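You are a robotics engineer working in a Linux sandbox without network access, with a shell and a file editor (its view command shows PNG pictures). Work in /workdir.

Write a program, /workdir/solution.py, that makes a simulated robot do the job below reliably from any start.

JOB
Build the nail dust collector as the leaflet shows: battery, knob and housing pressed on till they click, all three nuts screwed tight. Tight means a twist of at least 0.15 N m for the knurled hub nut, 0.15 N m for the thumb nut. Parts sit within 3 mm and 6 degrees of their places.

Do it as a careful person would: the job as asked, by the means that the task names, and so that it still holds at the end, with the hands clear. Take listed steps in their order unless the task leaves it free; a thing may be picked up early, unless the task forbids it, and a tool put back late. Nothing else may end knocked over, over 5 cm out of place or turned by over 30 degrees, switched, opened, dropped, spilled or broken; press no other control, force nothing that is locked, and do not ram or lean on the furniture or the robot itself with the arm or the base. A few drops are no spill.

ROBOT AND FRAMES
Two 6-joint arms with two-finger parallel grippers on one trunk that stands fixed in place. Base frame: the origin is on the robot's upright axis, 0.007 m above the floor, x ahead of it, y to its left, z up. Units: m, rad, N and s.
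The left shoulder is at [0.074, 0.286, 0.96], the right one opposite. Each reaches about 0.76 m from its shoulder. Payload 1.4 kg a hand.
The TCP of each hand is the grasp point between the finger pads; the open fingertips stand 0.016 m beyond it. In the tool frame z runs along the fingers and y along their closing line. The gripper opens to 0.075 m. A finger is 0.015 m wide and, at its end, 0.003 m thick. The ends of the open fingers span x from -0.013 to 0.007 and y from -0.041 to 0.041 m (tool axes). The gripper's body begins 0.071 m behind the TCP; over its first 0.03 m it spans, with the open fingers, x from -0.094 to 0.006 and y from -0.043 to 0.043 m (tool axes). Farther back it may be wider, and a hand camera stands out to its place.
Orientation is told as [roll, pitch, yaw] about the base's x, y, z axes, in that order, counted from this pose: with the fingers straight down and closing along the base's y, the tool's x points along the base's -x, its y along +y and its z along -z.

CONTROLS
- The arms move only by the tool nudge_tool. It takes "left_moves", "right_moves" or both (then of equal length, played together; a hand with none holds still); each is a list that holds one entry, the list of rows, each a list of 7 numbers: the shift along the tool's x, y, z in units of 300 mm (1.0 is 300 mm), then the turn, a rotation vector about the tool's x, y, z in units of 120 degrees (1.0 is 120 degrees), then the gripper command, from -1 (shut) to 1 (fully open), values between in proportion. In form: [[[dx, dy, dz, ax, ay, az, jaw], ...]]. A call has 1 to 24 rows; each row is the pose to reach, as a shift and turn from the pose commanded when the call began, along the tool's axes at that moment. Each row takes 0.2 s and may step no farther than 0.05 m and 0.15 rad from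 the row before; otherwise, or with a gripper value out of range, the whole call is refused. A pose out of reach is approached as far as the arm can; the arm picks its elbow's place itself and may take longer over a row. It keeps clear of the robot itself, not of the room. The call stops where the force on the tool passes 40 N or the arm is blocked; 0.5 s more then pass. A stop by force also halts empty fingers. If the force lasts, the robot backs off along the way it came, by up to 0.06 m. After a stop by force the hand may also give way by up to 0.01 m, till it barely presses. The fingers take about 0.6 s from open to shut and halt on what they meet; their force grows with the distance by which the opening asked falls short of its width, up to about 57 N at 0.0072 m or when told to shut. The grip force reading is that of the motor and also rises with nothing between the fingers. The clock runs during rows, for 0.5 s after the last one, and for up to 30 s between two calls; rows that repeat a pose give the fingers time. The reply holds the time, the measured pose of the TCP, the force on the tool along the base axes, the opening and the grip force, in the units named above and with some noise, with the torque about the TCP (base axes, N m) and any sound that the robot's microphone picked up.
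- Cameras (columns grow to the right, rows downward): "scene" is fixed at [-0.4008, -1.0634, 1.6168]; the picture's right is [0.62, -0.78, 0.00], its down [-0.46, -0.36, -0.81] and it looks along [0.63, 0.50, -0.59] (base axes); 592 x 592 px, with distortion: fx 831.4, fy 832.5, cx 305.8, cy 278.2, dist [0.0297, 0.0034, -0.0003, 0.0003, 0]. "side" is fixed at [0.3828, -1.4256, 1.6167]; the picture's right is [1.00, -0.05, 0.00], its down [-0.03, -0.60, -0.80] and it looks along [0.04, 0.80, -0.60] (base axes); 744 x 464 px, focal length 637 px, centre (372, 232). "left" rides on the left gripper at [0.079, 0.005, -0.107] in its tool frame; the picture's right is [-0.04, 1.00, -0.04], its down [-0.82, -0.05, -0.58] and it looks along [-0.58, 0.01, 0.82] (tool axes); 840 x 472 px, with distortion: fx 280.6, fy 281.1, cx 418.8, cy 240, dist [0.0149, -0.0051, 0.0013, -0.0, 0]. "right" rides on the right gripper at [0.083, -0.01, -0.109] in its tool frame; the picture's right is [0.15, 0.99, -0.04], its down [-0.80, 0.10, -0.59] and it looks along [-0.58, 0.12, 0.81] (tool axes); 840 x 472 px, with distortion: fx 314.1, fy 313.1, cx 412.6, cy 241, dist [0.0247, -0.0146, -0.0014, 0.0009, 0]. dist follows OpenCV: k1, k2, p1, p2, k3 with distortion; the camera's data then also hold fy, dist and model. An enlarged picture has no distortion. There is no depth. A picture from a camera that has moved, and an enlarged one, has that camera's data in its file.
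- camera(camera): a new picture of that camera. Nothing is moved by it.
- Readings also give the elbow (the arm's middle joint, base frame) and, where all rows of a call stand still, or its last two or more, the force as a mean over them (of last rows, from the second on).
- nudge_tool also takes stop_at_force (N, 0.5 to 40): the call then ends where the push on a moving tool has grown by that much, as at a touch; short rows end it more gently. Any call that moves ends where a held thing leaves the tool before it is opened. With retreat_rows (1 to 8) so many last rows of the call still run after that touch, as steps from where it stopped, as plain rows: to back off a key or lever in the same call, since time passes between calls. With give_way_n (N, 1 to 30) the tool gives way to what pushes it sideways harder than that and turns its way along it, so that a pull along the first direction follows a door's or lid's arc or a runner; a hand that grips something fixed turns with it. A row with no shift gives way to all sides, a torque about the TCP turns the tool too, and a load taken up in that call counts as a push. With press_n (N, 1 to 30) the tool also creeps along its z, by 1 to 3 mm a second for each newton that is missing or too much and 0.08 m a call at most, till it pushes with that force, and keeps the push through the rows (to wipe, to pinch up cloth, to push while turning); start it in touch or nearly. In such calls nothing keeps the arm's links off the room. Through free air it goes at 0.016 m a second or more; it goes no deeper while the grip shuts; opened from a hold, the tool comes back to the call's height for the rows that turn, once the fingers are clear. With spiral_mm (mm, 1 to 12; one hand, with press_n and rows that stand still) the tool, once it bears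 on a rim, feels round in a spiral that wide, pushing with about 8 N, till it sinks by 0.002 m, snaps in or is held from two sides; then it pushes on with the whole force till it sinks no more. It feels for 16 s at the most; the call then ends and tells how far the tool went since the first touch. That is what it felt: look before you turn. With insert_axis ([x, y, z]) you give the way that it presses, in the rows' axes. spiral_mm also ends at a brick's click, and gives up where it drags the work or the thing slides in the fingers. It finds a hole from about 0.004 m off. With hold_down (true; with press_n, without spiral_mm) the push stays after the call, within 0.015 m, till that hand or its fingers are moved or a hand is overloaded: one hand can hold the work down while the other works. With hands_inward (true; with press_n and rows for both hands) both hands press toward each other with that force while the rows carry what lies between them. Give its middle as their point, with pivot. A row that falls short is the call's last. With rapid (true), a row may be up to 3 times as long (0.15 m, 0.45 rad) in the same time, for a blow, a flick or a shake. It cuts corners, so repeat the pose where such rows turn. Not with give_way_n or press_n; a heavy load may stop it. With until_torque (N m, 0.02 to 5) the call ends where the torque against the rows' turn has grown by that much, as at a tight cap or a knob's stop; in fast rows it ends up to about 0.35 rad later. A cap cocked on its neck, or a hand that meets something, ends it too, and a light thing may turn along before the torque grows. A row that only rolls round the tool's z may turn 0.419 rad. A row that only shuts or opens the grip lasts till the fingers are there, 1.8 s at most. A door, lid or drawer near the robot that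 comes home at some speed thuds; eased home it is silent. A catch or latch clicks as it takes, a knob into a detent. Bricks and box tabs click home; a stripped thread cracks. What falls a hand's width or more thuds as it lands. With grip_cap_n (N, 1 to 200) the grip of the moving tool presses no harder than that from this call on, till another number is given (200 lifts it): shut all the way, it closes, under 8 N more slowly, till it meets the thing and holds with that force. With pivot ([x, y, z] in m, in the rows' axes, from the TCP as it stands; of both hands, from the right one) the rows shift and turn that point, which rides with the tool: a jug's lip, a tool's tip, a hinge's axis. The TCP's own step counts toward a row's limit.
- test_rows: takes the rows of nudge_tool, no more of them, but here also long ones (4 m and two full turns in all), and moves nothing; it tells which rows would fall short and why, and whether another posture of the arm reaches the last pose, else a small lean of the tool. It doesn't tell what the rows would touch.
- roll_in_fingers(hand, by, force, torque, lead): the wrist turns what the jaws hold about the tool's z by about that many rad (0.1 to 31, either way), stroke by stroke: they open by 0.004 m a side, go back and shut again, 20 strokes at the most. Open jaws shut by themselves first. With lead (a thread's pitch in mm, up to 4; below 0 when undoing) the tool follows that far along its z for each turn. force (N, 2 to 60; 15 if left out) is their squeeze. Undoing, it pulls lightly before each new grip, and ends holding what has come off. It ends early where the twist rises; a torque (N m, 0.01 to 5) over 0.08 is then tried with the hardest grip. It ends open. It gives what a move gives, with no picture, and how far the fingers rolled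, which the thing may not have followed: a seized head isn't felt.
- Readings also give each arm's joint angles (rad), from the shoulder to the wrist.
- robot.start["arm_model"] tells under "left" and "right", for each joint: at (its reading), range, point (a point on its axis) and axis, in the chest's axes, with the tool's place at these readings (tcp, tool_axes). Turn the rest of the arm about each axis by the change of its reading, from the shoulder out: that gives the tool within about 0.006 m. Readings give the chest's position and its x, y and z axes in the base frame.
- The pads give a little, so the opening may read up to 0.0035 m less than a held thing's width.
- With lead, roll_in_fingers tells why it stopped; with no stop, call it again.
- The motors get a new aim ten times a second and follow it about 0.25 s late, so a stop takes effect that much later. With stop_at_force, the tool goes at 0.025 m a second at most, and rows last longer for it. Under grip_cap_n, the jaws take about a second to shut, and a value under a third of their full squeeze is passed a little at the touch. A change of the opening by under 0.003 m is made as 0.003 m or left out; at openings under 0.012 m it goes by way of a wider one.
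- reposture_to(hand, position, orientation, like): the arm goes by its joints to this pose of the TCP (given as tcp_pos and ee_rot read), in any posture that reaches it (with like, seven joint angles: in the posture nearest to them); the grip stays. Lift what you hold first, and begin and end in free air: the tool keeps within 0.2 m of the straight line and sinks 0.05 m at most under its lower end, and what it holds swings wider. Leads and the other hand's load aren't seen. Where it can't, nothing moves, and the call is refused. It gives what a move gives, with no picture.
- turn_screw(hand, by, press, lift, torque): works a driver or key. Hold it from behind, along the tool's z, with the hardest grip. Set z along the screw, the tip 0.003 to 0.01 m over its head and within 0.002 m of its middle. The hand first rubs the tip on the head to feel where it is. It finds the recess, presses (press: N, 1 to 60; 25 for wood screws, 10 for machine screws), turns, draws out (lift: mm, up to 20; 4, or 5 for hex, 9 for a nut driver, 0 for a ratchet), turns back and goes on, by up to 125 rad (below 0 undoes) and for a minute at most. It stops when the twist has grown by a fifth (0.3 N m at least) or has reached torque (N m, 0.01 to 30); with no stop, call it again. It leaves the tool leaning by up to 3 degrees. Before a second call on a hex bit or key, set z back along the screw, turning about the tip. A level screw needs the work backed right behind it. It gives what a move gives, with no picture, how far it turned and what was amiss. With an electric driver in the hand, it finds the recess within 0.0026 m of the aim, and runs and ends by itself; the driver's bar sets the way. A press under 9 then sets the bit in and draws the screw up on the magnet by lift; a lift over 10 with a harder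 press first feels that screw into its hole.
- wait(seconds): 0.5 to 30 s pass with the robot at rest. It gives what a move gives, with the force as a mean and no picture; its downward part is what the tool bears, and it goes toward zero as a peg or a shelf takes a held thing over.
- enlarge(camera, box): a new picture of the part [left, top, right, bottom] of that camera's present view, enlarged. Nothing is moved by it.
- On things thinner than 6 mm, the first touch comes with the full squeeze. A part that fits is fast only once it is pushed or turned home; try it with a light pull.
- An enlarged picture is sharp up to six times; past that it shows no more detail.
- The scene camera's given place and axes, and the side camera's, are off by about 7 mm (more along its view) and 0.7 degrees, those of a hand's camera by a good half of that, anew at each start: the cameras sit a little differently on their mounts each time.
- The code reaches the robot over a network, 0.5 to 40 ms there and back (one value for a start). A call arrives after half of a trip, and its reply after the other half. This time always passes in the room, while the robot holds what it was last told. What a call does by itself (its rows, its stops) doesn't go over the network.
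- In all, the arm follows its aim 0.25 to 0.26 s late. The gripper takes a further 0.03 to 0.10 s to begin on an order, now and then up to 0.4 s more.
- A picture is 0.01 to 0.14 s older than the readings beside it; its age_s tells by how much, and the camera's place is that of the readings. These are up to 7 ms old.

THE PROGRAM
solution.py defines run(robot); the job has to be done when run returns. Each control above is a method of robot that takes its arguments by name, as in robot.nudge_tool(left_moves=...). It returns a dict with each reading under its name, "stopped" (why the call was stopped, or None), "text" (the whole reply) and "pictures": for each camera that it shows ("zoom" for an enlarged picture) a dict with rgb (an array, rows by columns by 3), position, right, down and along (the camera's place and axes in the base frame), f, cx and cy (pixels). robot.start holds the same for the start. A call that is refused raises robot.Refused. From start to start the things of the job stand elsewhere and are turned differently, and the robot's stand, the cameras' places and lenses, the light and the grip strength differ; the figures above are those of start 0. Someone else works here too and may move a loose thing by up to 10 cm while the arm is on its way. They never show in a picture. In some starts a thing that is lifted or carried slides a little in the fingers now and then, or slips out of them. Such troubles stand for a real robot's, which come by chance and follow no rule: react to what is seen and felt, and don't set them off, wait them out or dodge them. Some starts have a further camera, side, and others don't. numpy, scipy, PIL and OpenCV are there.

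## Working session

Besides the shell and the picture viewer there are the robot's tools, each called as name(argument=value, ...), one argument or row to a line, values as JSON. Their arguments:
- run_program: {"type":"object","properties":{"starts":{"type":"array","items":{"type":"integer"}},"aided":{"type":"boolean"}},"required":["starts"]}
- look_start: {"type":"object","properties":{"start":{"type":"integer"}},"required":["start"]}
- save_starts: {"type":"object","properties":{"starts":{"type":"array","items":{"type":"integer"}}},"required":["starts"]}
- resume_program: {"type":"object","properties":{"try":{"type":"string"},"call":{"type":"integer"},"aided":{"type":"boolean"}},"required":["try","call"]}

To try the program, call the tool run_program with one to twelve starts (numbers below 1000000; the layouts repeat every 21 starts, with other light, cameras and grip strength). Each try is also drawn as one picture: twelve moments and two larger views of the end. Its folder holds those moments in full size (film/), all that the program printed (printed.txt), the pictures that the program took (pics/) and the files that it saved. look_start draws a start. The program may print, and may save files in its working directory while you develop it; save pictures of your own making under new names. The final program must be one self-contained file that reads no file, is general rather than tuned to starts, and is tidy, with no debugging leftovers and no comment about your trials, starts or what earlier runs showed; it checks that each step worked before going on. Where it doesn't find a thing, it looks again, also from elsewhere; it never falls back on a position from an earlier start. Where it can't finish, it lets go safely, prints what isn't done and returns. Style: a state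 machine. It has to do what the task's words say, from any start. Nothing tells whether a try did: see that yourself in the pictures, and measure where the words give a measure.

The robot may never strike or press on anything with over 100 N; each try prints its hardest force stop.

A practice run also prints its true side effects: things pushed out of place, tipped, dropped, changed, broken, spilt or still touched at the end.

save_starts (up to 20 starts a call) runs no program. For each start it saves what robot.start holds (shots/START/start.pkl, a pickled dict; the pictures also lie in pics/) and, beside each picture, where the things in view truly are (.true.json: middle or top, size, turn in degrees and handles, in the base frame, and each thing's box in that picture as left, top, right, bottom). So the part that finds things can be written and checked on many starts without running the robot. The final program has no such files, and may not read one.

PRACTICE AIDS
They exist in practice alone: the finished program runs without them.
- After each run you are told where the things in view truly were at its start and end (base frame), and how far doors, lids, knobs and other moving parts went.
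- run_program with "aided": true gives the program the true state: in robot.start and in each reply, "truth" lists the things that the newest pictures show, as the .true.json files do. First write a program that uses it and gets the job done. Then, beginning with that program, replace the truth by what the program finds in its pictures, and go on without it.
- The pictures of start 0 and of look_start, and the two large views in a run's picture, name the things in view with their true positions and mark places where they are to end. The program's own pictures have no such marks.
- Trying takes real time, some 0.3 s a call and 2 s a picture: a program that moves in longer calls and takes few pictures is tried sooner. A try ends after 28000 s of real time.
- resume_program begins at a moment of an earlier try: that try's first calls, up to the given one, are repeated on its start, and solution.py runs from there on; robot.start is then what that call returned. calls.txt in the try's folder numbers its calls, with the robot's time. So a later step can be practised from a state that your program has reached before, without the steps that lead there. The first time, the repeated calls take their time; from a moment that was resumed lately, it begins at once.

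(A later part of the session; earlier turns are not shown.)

run_program(
  starts=[253,256,260,261,263,265,266,267,269,270,271,272],
  aided=true,
)

```text
start 253: the program ran to its end; ended at 1422 s after 1146 calls; force stops 0; side effects: none; picture: runs/034_start253/film.png
truly, at the start (base frame, m): collector chassis middle [0.595, -0.165, 0.769], turned -85.0 degrees; fan damper middle [0.39, 0.033, 0.762], turned 138.0 degrees; fan damper middle [0.34, 0.22, 0.754], turned -130.0 degrees; fan damper middle [0.469, 0.363, 0.754], turned 167.0 degrees; fan damper middle [0.405, 0.273, 0.754], turned -132.0 degrees; fan motor middle [0.452, -0.219, 0.771], turned -13.0 degrees; impeller middle [0.483, 0.04, 0.765], turned 70.0 degrees; pleated filter middle [0.671, -0.353, 0.769], turned 91.0 degrees; top grille middle [0.677, -0.501, 0.765], turned 12.0 degrees; battery pack middle [0.415, -0.33, 0.77], turned -173.0 degrees; speed knob middle [0.424, -0.111, 0.756], turned -150.0 degrees; knurled hub nut middle [0.504, -0.584, 0.762], turned -157.0 degrees; fan housing middle [0.567, 0.185, 0.8], turned -80.0 degrees; thumb nut middle [0.593, -0.627, 0.755], turned 60.0 degrees; thumb nut middle [0.459, -0.5, 0.763], turned -103.0 degrees; fan board middle [0.534, 0.112, 0.752], turned -84.0 degrees
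truly, at the end (base frame, m): collector chassis middle [0.506, -0.178, 0.769], turned -88.0 degrees; fan damper middle [0.465, -0.115, 0.765], turned 129.0 degrees; fan damper middle [0.541, -0.111, 0.765], turned 177.0 degrees; fan damper middle [0.545, -0.188, 0.765], turned 94.0 degrees; fan damper middle [0.468, -0.191, 0.765], turned -109.0 degrees; fan motor middle [0.505, -0.151, 0.793], turned 2.0 degrees; impeller middle [0.505, -0.152, 0.796], turned 31.0 degrees; pleated filter middle [0.505, -0.152, 0.833], turned 92.0 degrees; top grille middle [0.505, -0.152, 0.839], turned 92.0 degrees; battery pack middle [0.533, -0.242, 0.787], turned -88.0 degrees; speed knob middle [0.474, -0.244, 0.789], turned -139.0 degrees; knurled hub nut middle [0.505, -0.151, 0.81], turned 134.0 degrees; fan housing middle [0.505, -0.151, 0.803], turned -88.0 degrees; thumb nut middle [0.573, -0.149, 0.841], turned -9.0 degrees; thumb nut middle [0.437, -0.154, 0.841], turned 151.0 degrees; fan board middle [0.534, 0.112, 0.752], turned -84.0 degrees
APPROACH: the impeller is not where it was expected
The dust collector is built.

start 256: the program ran to its end; ended at 1277 s after 1076 calls; force stops 0; side effects: none; picture: runs/034_start256/film.png
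truly, at the start (base frame, m): collector chassis middle [0.467, -0.175, 0.754], turned -81.0 degrees; fan damper middle [0.348, -0.048, 0.748], turned -39.0 degrees; fan damper middle [0.272, 0.083, 0.748], turned -9.0 degrees; fan damper middle [0.321, 0.247, 0.739], turned 123.0 degrees; fan damper middle [0.28, -0.001, 0.748], turned 99.0 degrees; fan motor middle [0.305, -0.166, 0.756], turned -120.0 degrees; impeller middle [0.502, 0.009, 0.751], turned 10.0 degrees; pleated filter middle [0.524, -0.373, 0.754], turned 6.0 degrees; top grille middle [0.567, -0.52, 0.751], turned -70.0 degrees; battery pack middle [0.439, -0.394, 0.758], turned -72.0 degrees; speed knob middle [0.294, -0.464, 0.741], turned -3.0 degrees; knurled hub nut middle [0.363, -0.294, 0.74], turned 122.0 degrees; fan housing middle [0.508, 0.148, 0.784], turned 25.0 degrees; thumb nut middle [0.397, -0.666, 0.74], turned 132.0 degrees; thumb nut middle [0.528, -0.653, 0.74], turned 153.0 degrees; fan board middle [0.408, 0.078, 0.738], turned -82.0 degrees
truly, at the end (base frame, m): collector chassis middle [0.467, -0.17, 0.754], turned -84.0 degrees; fan damper middle [0.424, -0.111, 0.75], turned -51.0 degrees; fan damper middle [0.432, -0.185, 0.75], turned -47.0 degrees; fan damper middle [0.506, -0.177, 0.75], turned 52.0 degrees; fan damper middle [0.497, -0.103, 0.75], turned 78.0 degrees; fan motor middle [0.464, -0.144, 0.777], turned -84.0 degrees; impeller middle [0.465, -0.144, 0.78], turned -10.0 degrees; pleated filter middle [0.464, -0.144, 0.816], turned 96.0 degrees; top grille middle [0.464, -0.144, 0.822], turned -84.0 degrees; battery pack middle [0.498, -0.23, 0.772], turned -84.0 degrees; speed knob middle [0.441, -0.236, 0.773], turned 32.0 degrees; knurled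 hub nut middle [0.464, -0.144, 0.794], turned -32.0 degrees; fan housing middle [0.464, -0.144, 0.787], turned -84.0 degrees; thumb nut middle [0.399, -0.151, 0.823], turned -49.0 degrees; thumb nut middle [0.53, -0.137, 0.824], turned 42.0 degrees; fan board middle [0.408, 0.078, 0.738], turned -82.0 degrees
CARRY: the right arm was stopped: stopped in row 6 (right hand): the held thing left the tool; the commanded pose is now the measured one
The dust collector is built.

start 260: the program ran to its end; ended at 1476 s after 1162 calls; force stops 0; side effects: none; picture: runs/034_start260/film.png
truly, at the start (base frame, m): collector chassis middle [0.458, -0.297, 0.767], turned -100.0 degrees; fan damper middle [0.322, 0.093, 0.75], turned 139.0 degrees; fan damper middle [0.61, -0.04, 0.758], turned 45.0 degrees; fan damper middle [0.353, 0.03, 0.758], turned 175.0 degrees; fan damper middle [0.392, 0.068, 0.758], turned 107.0 degrees; fan motor middle [0.442, 0.207, 0.774], turned -111.0 degrees; impeller middle [0.5, -0.092, 0.762], turned -126.0 degrees; pleated filter middle [0.475, -0.52, 0.766], turned -17.0 degrees; top grille middle [0.455, -0.674, 0.762], turned 168.0 degrees; battery pack middle [0.274, -0.438, 0.77], turned 77.0 degrees; speed knob middle [0.344, -0.271, 0.753], turned 100.0 degrees; knurled hub nut middle [0.225, -0.571, 0.759], turned -25.0 degrees; fan housing middle [0.558, 0.064, 0.799], turned 77.0 degrees; thumb nut middle [0.339, -0.333, 0.751], turned -51.0 degrees; thumb nut middle [0.214, -0.644, 0.759], turned 88.0 degrees; fan board middle [0.488, 0.003, 0.749], turned -103.0 degrees
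truly, at the end (base frame, m): collector chassis middle [0.458, -0.296, 0.767], turned -100.0 degrees; fan damper middle [0.496, -0.315, 0.762], turned 149.0 degrees; fan damper middle [0.431, -0.221, 0.762], turned 13.0 degrees; fan damper middle [0.511, -0.236, 0.762], turned 147.0 degrees; fan damper middle [0.416, -0.301, 0.762], turned 28.0 degrees; fan motor middle [0.464, -0.268, 0.792], turned 169.0 degrees; impeller middle [0.463, -0.268, 0.795], turned -132.0 degrees; pleated filter middle [0.463, -0.268, 0.834], turned -100.0 degrees; top grille middle [0.464, -0.268, 0.841], turned -101.0 degrees; battery pack middle [0.472, -0.369, 0.785], turned 79.0 degrees; speed knob middle [0.41, -0.358, 0.787], turned 105.0 degrees; knurled hub nut middle [0.464, -0.268, 0.811], turned 173.0 degrees; fan housing middle [0.464, -0.268, 0.803], turned 79.0 degrees; thumb nut middle [0.393, -0.255, 0.843], turned -49.0 degrees; thumb nut middle [0.534, -0.282, 0.843], turned 118.0 degrees; filter board middle [0.366, -0.564, 0.749], turned -108.0 degrees
INSERT: the damper has turned between the fingers
CARRY: the left arm was stopped: stopped in row 4 (left hand): the held thing left the tool; the commanded pose is now the measured one
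INSERT: the filter is not where it was expected
The dust collector is built.

start 261: the program ran to its end; ended at 1702 s after 1386 calls; force stops 0; side effects: none; picture: runs/034_start261/film.png
truly, at the start (base frame, m): collector chassis middle [0.535, -0.074, 0.76], turned -88.0 degrees; fan damper middle [0.479, 0.384, 0.744], turned 44.0 degrees; fan damper middle [0.56, 0.352, 0.744], turned -161.0 degrees; fan damper middle [0.382, 0.165, 0.744], turned 59.0 degrees; fan damper middle [0.653, -0.023, 0.744], turned -109.0 degrees; fan motor middle [0.486, 0.13, 0.769], turned -22.0 degrees; impeller middle [0.642, 0.08, 0.756], turned -135.0 degrees; pleated filter middle [0.553, -0.337, 0.76], turned 95.0 degrees; top grille middle [0.525, -0.482, 0.756], turned -112.0 degrees; battery pack middle [0.432, -0.236, 0.755], turned -10.0 degrees; speed knob middle [0.438, 0.018, 0.747], turned 24.0 degrees; knurled hub nut middle [0.371, -0.264, 0.745], turned 51.0 degrees; fan housing middle [0.617, 0.244, 0.789], turned -165.0 degrees; thumb nut middle [0.437, -0.172, 0.745], turned 39.0 degrees; thumb nut middle [0.378, -0.344, 0.754], turned -86.0 degrees; fan board middle [0.556, 0.187, 0.743], turned -93.0 degrees
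truly, at the end (base frame, m): collector chassis middle [0.535, -0.068, 0.76], turned -94.0 degrees; fan damper middle [0.571, -0.081, 0.756], turned -27.0 degrees; fan damper middle [0.497, -0.077, 0.756], turned 63.0 degrees; fan damper middle [0.502, -0.003, 0.756], turned 17.0 degrees; fan damper middle [0.576, -0.007, 0.756], turned -91.0 degrees; fan motor middle [0.537, -0.042, 0.783], turned -94.0 degrees; impeller middle [0.537, -0.042, 0.786], turned -169.0 degrees; pleated filter middle [0.537, -0.042, 0.821], turned 86.0 degrees; top grille middle [0.537, -0.043, 0.828], turned 86.0 degrees; battery pack middle [0.555, -0.133, 0.777], turned 87.0 degrees; speed knob middle [0.497, -0.129, 0.779], turned 40.0 degrees; knurled hub nut middle [0.537, -0.042, 0.8], turned 137.0 degrees; fan housing middle [0.537, -0.042, 0.793], turned 86.0 degrees; thumb nut middle [0.602, -0.046, 0.829], turned 125.0 degrees; thumb nut middle [0.471, -0.038, 0.829], turned 64.0 degrees; filter board middle [0.489, -0.406, 0.743], turned -87.0 degrees
INSERT: the filter did not go into its seat
The dust collector is built.

start 263: the program ran to its end; ended at 1468 s after 1184 calls; force stops 0; side effects: none; picture: runs/034_start263/film.png
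truly, at the start (base frame, m): collector chassis middle [0.573, -0.085, 0.758], turned -83.0 degrees; fan damper middle [0.326, 0.274, 0.75], turned -91.0 degrees; fan damper middle [0.348, 0.212, 0.75], turned 20.0 degrees; fan damper middle [0.369, 0.07, 0.75], turned -178.0 degrees; fan damper middle [0.392, 0.309, 0.75], turned -44.0 degrees; fan motor middle [0.453, 0.075, 0.768], turned 72.0 degrees; impeller middle [0.572, 0.09, 0.753], turned -117.0 degrees; pleated filter middle [0.646, -0.285, 0.757], turned 112.0 degrees; top grille middle [0.717, -0.463, 0.753], turned -113.0 degrees; battery pack middle [0.434, -0.274, 0.761], turned -158.0 degrees; speed knob middle [0.543, -0.225, 0.752], turned 124.0 degrees; knurled hub nut middle [0.466, -0.472, 0.75], turned -4.0 degrees; fan housing middle [0.551, 0.25, 0.789], turned 30.0 degrees; thumb nut middle [0.615, -0.565, 0.743], turned -5.0 degrees; thumb nut middle [0.481, -0.328, 0.751], turned 49.0 degrees; fan board middle [0.485, 0.177, 0.74], turned -80.0 degrees
truly, at the end (base frame, m): collector chassis middle [0.469, -0.109, 0.758], turned -85.0 degrees; fan damper middle [0.43, -0.124, 0.754], turned -123.0 degrees; fan damper middle [0.503, -0.038, 0.754], turned -17.0 degrees; fan damper middle [0.424, -0.045, 0.754], turned -161.0 degrees; fan damper middle [0.51, -0.117, 0.754], turned -80.0 degrees; fan motor middle [0.467, -0.081, 0.782], turned 94.0 degrees; impeller middle [0.467, -0.081, 0.786], turned -162.0 degrees; pleated filter middle [0.466, -0.082, 0.824], turned 95.0 degrees; top grille middle [0.467, -0.081, 0.831], turned -85.0 degrees; battery pack middle [0.5, -0.174, 0.776], turned -86.0 degrees; speed knob middle [0.439, -0.179, 0.778], turned -160.0 degrees;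 knurled hub nut middle [0.467, -0.081, 0.801], turned -115.0 degrees; fan housing middle [0.467, -0.081, 0.793], turned -85.0 degrees; thumb nut middle [0.397, -0.088, 0.832], turned -110.0 degrees; thumb nut middle [0.537, -0.074, 0.832], turned -136.0 degrees; fan board middle [0.485, 0.177, 0.74], turned -80.0 degrees
CARRY: the left arm was stopped: stopped in row 5 (left hand): the held thing left the tool; the commanded pose is now the measured one
The dust collector is built.

start 265: the program ran to its end; ended at 1404 s after 1072 calls; force stops 0; side effects: none; picture: runs/034_start265/film.png
truly, at the start (base frame, m): collector chassis middle [0.508, -0.253, 0.755], turned -107.0 degrees; fan damper middle [0.368, 0.06, 0.738], turned 116.0 degrees; fan damper middle [0.342, -0.009, 0.738], turned -50.0 degrees; fan damper middle [0.35, -0.184, 0.738], turned 46.0 degrees; fan damper middle [0.35, -0.224, 0.738], turned 171.0 degrees; fan motor middle [0.491, -0.029, 0.765], turned -114.0 degrees; impeller middle [0.605, -0.054, 0.75], turned 140.0 degrees; pleated filter middle [0.465, -0.452, 0.754], turned 92.0 degrees; top grille middle [0.517, -0.614, 0.75], turned 58.0 degrees; battery pack middle [0.37, -0.449, 0.758], turned -41.0 degrees; speed knob middle [0.293, -0.494, 0.749], turned -56.0 degrees; knurled hub nut middle [0.259, -0.508, 0.739], turned -141.0 degrees; fan housing middle [0.6, 0.081, 0.787], turned 77.0 degrees; thumb nut middle [0.381, -0.251, 0.739], turned 160.0 degrees; thumb nut middle [0.313, -0.578, 0.748], turned 22.0 degrees; filter board middle [0.425, -0.535, 0.737], turned -89.0 degrees
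truly, at the end (base frame, m): collector chassis middle [0.508, -0.252, 0.755], turned -107.0 degrees; fan damper middle [0.544, -0.276, 0.75], turned 59.0 degrees; fan damper middle [0.465, -0.252, 0.75], turned -70.0 degrees; fan damper middle [0.489, -0.174, 0.75], turned 66.0 degrees; fan damper middle [0.568, -0.197, 0.75], turned 170.0 degrees; fan motor middle [0.517, -0.225, 0.78], turned -108.0 degrees; impeller middle [0.517, -0.225, 0.784], turned 116.0 degrees; pleated filter middle [0.516, -0.225, 0.823], turned 72.0 degrees; top grille middle [0.517, -0.225, 0.83], turned 72.0 degrees; battery pack middle [0.513, -0.327, 0.773], turned 73.0 degrees; speed knob middle [0.453, -0.308, 0.776], turned -27.0 degrees; knurled hub nut middle [0.517, -0.225, 0.799], turned 180.0 degrees; fan housing middle [0.517, -0.225, 0.791], turned 72.0 degrees; thumb nut middle [0.447, -0.203, 0.832], turned 32.0 degrees; thumb nut middle [0.586, -0.247, 0.832], turned -47.0 degrees; filter board middle [0.425, -0.535, 0.737], turned -89.0 degrees
The dust collector is built.

start 266: the program ran to its end; ended at 1697 s after 1368 calls; force stops 0; side effects: none; picture: runs/034_start266/film.png
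truly, at the start (base frame, m): collector chassis middle [0.577, -0.194, 0.769], turned -98.0 degrees; fan damper middle [0.539, 0.193, 0.76], turned -123.0 degrees; fan damper middle [0.479, 0.087, 0.76], turned -177.0 degrees; fan damper middle [0.409, 0.131, 0.753], turned 85.0 degrees; fan damper middle [0.433, 0.107, 0.76], turned -92.0 degrees; fan motor middle [0.454, -0.084, 0.776], turned -17.0 degrees; impeller middle [0.655, -0.006, 0.763], turned -130.0 degrees; pleated filter middle [0.616, -0.442, 0.767], turned -18.0 degrees; top grille middle [0.582, -0.598, 0.763], turned 54.0 degrees; battery pack middle [0.42, -0.322, 0.772], turned -143.0 degrees; speed knob middle [0.431, -0.2, 0.755], turned -107.0 degrees; knurled hub nut middle [0.457, -0.496, 0.76], turned 73.0 degrees; fan housing middle [0.678, 0.133, 0.8], turned -90.0 degrees; thumb nut middle [0.326, -0.537, 0.753], turned -4.0 degrees; thumb nut middle [0.362, -0.635, 0.753], turned 34.0 degrees; filter board middle [0.507, -0.466, 0.75], turned -96.0 degrees
truly, at the end (base frame, m): collector chassis middle [0.577, -0.193, 0.769], turned -98.0 degrees; fan damper middle [0.535, -0.199, 0.764], turned 123.0 degrees; fan damper middle [0.546, -0.119, 0.764], turned 158.0 degrees; fan damper middle [0.615, -0.211, 0.764], turned 1.0 degrees; fan damper middle [0.627, -0.131, 0.764], turned -89.0 degrees; fan motor middle [0.581, -0.165, 0.794], turned -9.0 degrees; impeller middle [0.581, -0.166, 0.797], turned -130.0 degrees; pleated filter middle [0.581, -0.166, 0.836], turned 82.0 degrees; top grille middle [0.582, -0.165, 0.843], turned -99.0 degrees; battery pack middle [0.593, -0.265, 0.787], turned 82.0 degrees; speed knob middle [0.531, -0.256, 0.789], turned -101.0 degrees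; knurled hub nut middle [0.581, -0.165, 0.813], turned -34.0 degrees; fan housing middle [0.581, -0.165, 0.805], turned -98.0 degrees; thumb nut middle [0.51, -0.155, 0.845], turned -84.0 degrees; thumb nut middle [0.652, -0.176, 0.845], turned -66.0 degrees; filter board middle [0.507, -0.466, 0.75], turned -96.0 degrees
APPROACH: the knob is not where it was expected
APPROACH: no way to go on with this part
CHECK: the housing does not sit in its place
The dust collector is built.

start 267: the program ran to its end; ended at 1504 s after 1306 calls; force stops 0; side effects: none; picture: runs/034_start267/film.png
truly, at the start (base frame, m): collector chassis middle [0.5, 0.011, 0.755], turned -85.0 degrees; fan damper middle [0.268, 0.322, 0.74], turned -145.0 degrees; fan damper middle [0.293, 0.259, 0.74], turned 142.0 degrees; fan damper middle [0.37, 0.279, 0.747], turned 82.0 degrees; fan damper middle [0.335, -0.076, 0.74], turned 82.0 degrees; fan motor middle [0.333, 0.158, 0.765], turned 108.0 degrees; impeller middle [0.519, 0.174, 0.751], turned -44.0 degrees; pleated filter middle [0.521, -0.176, 0.754], turned 35.0 degrees; top grille middle [0.583, -0.322, 0.751], turned -163.0 degrees; battery pack middle [0.379, -0.02, 0.751], turned -165.0 degrees; speed knob middle [0.338, -0.251, 0.742], turned -120.0 degrees; knurled hub nut middle [0.362, -0.45, 0.74], turned 9.0 degrees; fan housing middle [0.509, 0.329, 0.785], turned -77.0 degrees; thumb nut middle [0.379, -0.321, 0.748], turned -85.0 degrees; thumb nut middle [0.332, -0.204, 0.74], turned 41.0 degrees; fan board middle [0.45, 0.275, 0.738], turned -90.0 degrees
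truly, at the end (base frame, m): collector chassis middle [0.503, 0.011, 0.755], turned -86.0 degrees; fan damper middle [0.542, 0.002, 0.751], turned -108.0 degrees; fan damper middle [0.465, -0.003, 0.751], turned 86.0 degrees; fan damper middle [0.537, 0.08, 0.751], turned 89.0 degrees; fan damper middle [0.459, 0.074, 0.751], turned 82.0 degrees; fan motor middle [0.501, 0.038, 0.779], turned 93.0 degrees; impeller middle [0.501, 0.038, 0.783], turned -60.0 degrees; pleated filter middle [0.501, 0.038, 0.82], turned 93.0 degrees; top grille middle [0.502, 0.038, 0.826], turned -86.0 degrees; battery pack middle [0.532, -0.053, 0.774], turned 94.0 degrees; speed knob middle [0.472, -0.057, 0.775], turned -86.0 degrees; knurled hub nut middle [0.501, 0.038, 0.797], turned 4.0 degrees; fan housing middle [0.501, 0.038, 0.79], turned -87.0 degrees; thumb nut middle [0.432, 0.034, 0.828], turned -84.0 degrees; thumb nut middle [0.569, 0.042, 0.828], turned -34.0 degrees; fan board middle [0.45, 0.275, 0.738], turned -90.0 degrees
GRASP: the hand did not get to the damper
GRASP: the hand did not get to the damper
INSERT: the filter did not go into its seat
The dust collector is built.

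start 269: the program ran to its end; ended at 1413 s after 1127 calls; force stops 0; side effects: none; picture: runs/034_start269/film.png
truly, at the start (base frame, m): collector chassis middle [0.528, -0.163, 0.766], turned -99.0 degrees; fan damper middle [0.54, 0.29, 0.751], turned 127.0 degrees; fan damper middle [0.386, -0.092, 0.751], turned -157.0 degrees; fan damper middle [0.496, 0.32, 0.751], turned -36.0 degrees; fan damper middle [0.385, 0.301, 0.751], turned -152.0 degrees; fan motor middle [0.42, 0.17, 0.775], turned -121.0 degrees; impeller middle [0.626, 0.011, 0.762], turned 117.0 degrees; pleated filter middle [0.566, -0.361, 0.765], turned -77.0 degrees; top grille middle [0.622, -0.549, 0.762], turned 5.0 degrees; battery pack middle [0.416, -0.429, 0.769], turned 95.0 degrees; speed knob middle [0.367, -0.186, 0.753], turned -93.0 degrees; knurled hub nut middle [0.409, -0.135, 0.751], turned 151.0 degrees; fan housing middle [0.63, 0.157, 0.796], turned 102.0 degrees; thumb nut middle [0.353, -0.64, 0.752], turned -115.0 degrees; thumb nut middle [0.564, -0.654, 0.752], turned -88.0 degrees; fan board middle [0.532, 0.106, 0.749], turned -95.0 degrees
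truly, at the end (base frame, m): collector chassis middle [0.528, -0.162, 0.766], turned -100.0 degrees; fan damper middle [0.576, -0.105, 0.762], turned 78.0 degrees; fan damper middle [0.501, -0.092, 0.762], turned -134.0 degrees; fan damper middle [0.564, -0.18, 0.762], turned -74.0 degrees; fan damper middle [0.489, -0.167, 0.762], turned -179.0 degrees; fan motor middle [0.533, -0.136, 0.79], turned 170.0 degrees; impeller middle [0.532, -0.136, 0.793], turned 108.0 degrees; pleated filter middle [0.532, -0.136, 0.829], turned -100.0 degrees; top grille middle [0.532, -0.136, 0.836], turned 80.0 degrees; battery pack middle [0.541, -0.23, 0.783], turned -99.0 degrees; speed knob middle [0.483, -0.22, 0.786], turned -103.0 degrees; knurled hub nut middle [0.533, -0.136, 0.807], turned -171.0 degrees; fan housing middle [0.533, -0.136, 0.8], turned 80.0 degrees; thumb nut middle [0.466, -0.124, 0.837], turned -25.0 degrees; thumb nut middle [0.599, -0.147, 0.837], turned 2.0 degrees; filter board middle [0.499, -0.443, 0.749], turned -86.0 degrees
The dust collector is built.

start 270: the program ran to its end; ended at 1535 s after 1203 calls; force stops 0; side effects: none; picture: runs/034_start270/film.png
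truly, at the start (base frame, m): collector chassis middle [0.609, -0.088, 0.755], turned -97.0 degrees; fan damper middle [0.473, 0.191, 0.747], turned 14.0 degrees; fan damper middle [0.404, 0.092, 0.739], turned 74.0 degrees; fan damper middle [0.443, 0.241, 0.747], turned 7.0 degrees; fan damper middle [0.396, 0.013, 0.739], turned 68.0 degrees; fan motor middle [0.515, 0.099, 0.765], turned -44.0 degrees; impeller middle [0.66, 0.083, 0.751], turned -138.0 degrees; pleated filter middle [0.638, -0.293, 0.755], turned 82.0 degrees; top grille middle [0.638, -0.457, 0.751], turned -46.0 degrees; battery pack middle [0.415, -0.275, 0.756], turned 180.0 degrees; speed knob middle [0.433, -0.119, 0.742], turned -177.0 degrees; knurled hub nut middle [0.51, -0.241, 0.748], turned -156.0 degrees; fan housing middle [0.566, 0.243, 0.785], turned 102.0 degrees; thumb nut middle [0.471, -0.274, 0.748], turned -176.0 degrees; thumb nut middle [0.435, -0.552, 0.74], turned -125.0 degrees; filter board middle [0.568, -0.346, 0.738], turned -90.0 degrees
truly, at the end (base frame, m): collector chassis middle [0.498, -0.093, 0.755], turned -91.0 degrees; fan damper middle [0.46, -0.104, 0.751], turned -72.0 degrees; fan damper middle [0.538, -0.028, 0.751], turned 94.0 degrees; fan damper middle [0.536, -0.106, 0.751], turned -50.0 degrees; fan damper middle [0.461, -0.027, 0.751], turned 66.0 degrees; fan motor middle [0.499, -0.066, 0.779], turned -92.0 degrees; impeller middle [0.499, -0.066, 0.782], turned -168.0 degrees; pleated filter middle [0.499, -0.066, 0.819], turned 89.0 degrees; top grille middle [0.499, -0.066, 0.826], turned 89.0 degrees; battery pack middle [0.522, -0.159, 0.773], turned -91.0 degrees; speed knob middle [0.462, -0.158, 0.775], turned -163.0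 degrees; knurled hub nut middle [0.499, -0.066, 0.796], turned -156.0 degrees; fan housing middle [0.499, -0.066, 0.789], turned 89.0 degrees; thumb nut middle [0.567, -0.068, 0.827], turned 125.0 degrees; thumb nut middle [0.431, -0.065, 0.827], turned -110.0 degrees; fan board middle [0.546, 0.182, 0.738], turned -81.0 degrees
CARRY: the left arm was stopped: stopped in row 5 (left hand): the held thing left the tool; the commanded pose is now the measured one
The dust collector is built.

start 271: the program ran to its end; ended at 1439 s after 1135 calls; force stops 0; side effects: none; picture: runs/034_start271/film.png
truly, at the start (base frame, m): collector chassis middle [0.507, -0.207, 0.752], turned -93.0 degrees; fan damper middle [0.34, 0.068, 0.744], turned -16.0 degrees; fan damper middle [0.362, 0.105, 0.744], turned 15.0 degrees; fan damper middle [0.644, -0.12, 0.736], turned 107.0 degrees; fan damper middle [0.52, 0.247, 0.736], turned -138.0 degrees; fan motor middle [0.374, -0.274, 0.753], turned -179.0 degrees; impeller middle [0.566, -0.024, 0.747], turned 89.0 degrees; pleated filter middle [0.575, -0.395, 0.751], turned 169.0 degrees; top grille middle [0.626, -0.546, 0.747], turned -172.0 degrees; battery pack middle [0.39, -0.432, 0.755], turned 84.0 degrees; speed knob middle [0.323, -0.447, 0.739], turned -74.0 degrees; knurled hub nut middle [0.338, -0.609, 0.737], turned 118.0 degrees; fan housing middle [0.532, 0.109, 0.781], turned -176.0 degrees; thumb nut middle [0.659, -0.265, 0.737], turned -177.0 degrees; thumb nut middle [0.486, -0.693, 0.737], turned 93.0 degrees; filter board middle [0.505, -0.473, 0.735], turned -88.0 degrees
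truly, at the end (base frame, m): collector chassis middle [0.508, -0.208, 0.752], turned -99.0 degrees; fan damper middle [0.556, -0.15, 0.747], turned -61.0 degrees; fan damper middle [0.469, -0.213, 0.747], turned 19.0 degrees; fan damper middle [0.481, -0.138, 0.747], turned 105.0 degrees; fan damper middle [0.544, -0.225, 0.747], turned 89.0 degrees; fan motor middle [0.512, -0.182, 0.775], turned 171.0 degrees; impeller middle [0.512, -0.182, 0.778], turned 64.0 degrees; pleated filter middle [0.512, -0.182, 0.814], turned -100.0 degrees; top grille middle [0.513, -0.181, 0.821], turned -100.0 degrees; battery pack middle [0.522, -0.275, 0.769], turned -100.0 degrees; speed knob middle [0.465, -0.265, 0.771], turned 66.0 degrees; knurled hub nut middle [0.512, -0.182, 0.792], turned 14.0 degrees; fan housing middle [0.513, -0.182, 0.785], turned 80.0 degrees; thumb nut middle [0.578, -0.194, 0.822], turned 5.0 degrees; thumb nut middle [0.447, -0.17, 0.822], turned 1.0 degrees; filter board middle [0.505, -0.473, 0.735], turned -88.0 degrees
The dust collector is built.

start 272: the program ran to its end; ended at 1520 s after 1138 calls; force stops 0; side effects: none; picture: runs/034_start272/film.png
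truly, at the start (base frame, m): collector chassis middle [0.535, -0.209, 0.764], turned -85.0 degrees; fan damper middle [0.538, 0.107, 0.755], turned -119.0 degrees; fan damper middle [0.469, 0.153, 0.755], turned 83.0 degrees; fan damper middle [0.58, 0.251, 0.747], turned -54.0 degrees; fan damper middle [0.431, -0.101, 0.747], turned 143.0 degrees; fan motor middle [0.518, -0.005, 0.774], turned -30.0 degrees; impeller middle [0.665, -0.008, 0.759], turned -63.0 degrees; pleated filter middle [0.448, -0.392, 0.763], turned 12.0 degrees; top grille middle [0.493, -0.554, 0.759], turned 21.0 degrees; battery pack middle [0.337, -0.339, 0.767], turned 158.0 degrees; speed knob middle [0.385, -0.185, 0.75], turned -105.0 degrees; knurled hub nut middle [0.315, -0.561, 0.756], turned 81.0 degrees; fan housing middle [0.718, 0.104, 0.795], turned -95.0 degrees; thumb nut middle [0.278, -0.471, 0.748], turned -5.0 degrees; thumb nut middle [0.36, -0.519, 0.756], turned -96.0 degrees; filter board middle [0.462, -0.482, 0.746], turned -95.0 degrees
truly, at the end (base frame, m): collector chassis middle [0.524, -0.193, 0.764], turned -100.0 degrees; fan damper middle [0.576, -0.132, 0.759], turned -161.0 degrees; fan damper middle [0.483, -0.198, 0.759], turned 28.0 degrees; fan damper middle [0.562, -0.211, 0.759], turned -143.0 degrees; fan damper middle [0.496, -0.119, 0.759], turned 128.0 degrees; fan motor middle [0.529, -0.165, 0.788], turned -100.0 degrees; impeller middle [0.529, -0.165, 0.792], turned -85.0 degrees; pleated filter middle [0.528, -0.165, 0.83], turned 80.0 degrees; top grille middle [0.529, -0.166, 0.837], turned -99.0 degrees; battery pack middle [0.539, -0.264, 0.782], turned -100.0 degrees; speed knob middle [0.477, -0.254, 0.784], turned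 -114.0 degrees; knurled hub nut middle [0.529, -0.165, 0.807], turned 40.0 degrees; fan housing middle [0.529, -0.165, 0.799], turned -100.0 degrees; thumb nut middle [0.459, -0.153, 0.839], turned -29.0 degrees; thumb nut middle [0.6, -0.177, 0.839], turned -146.0 degrees; filter board middle [0.462, -0.482, 0.746], turned -95.0 degrees
SCREW: the thumb nut is not where it was expected
The dust collector is built.
```

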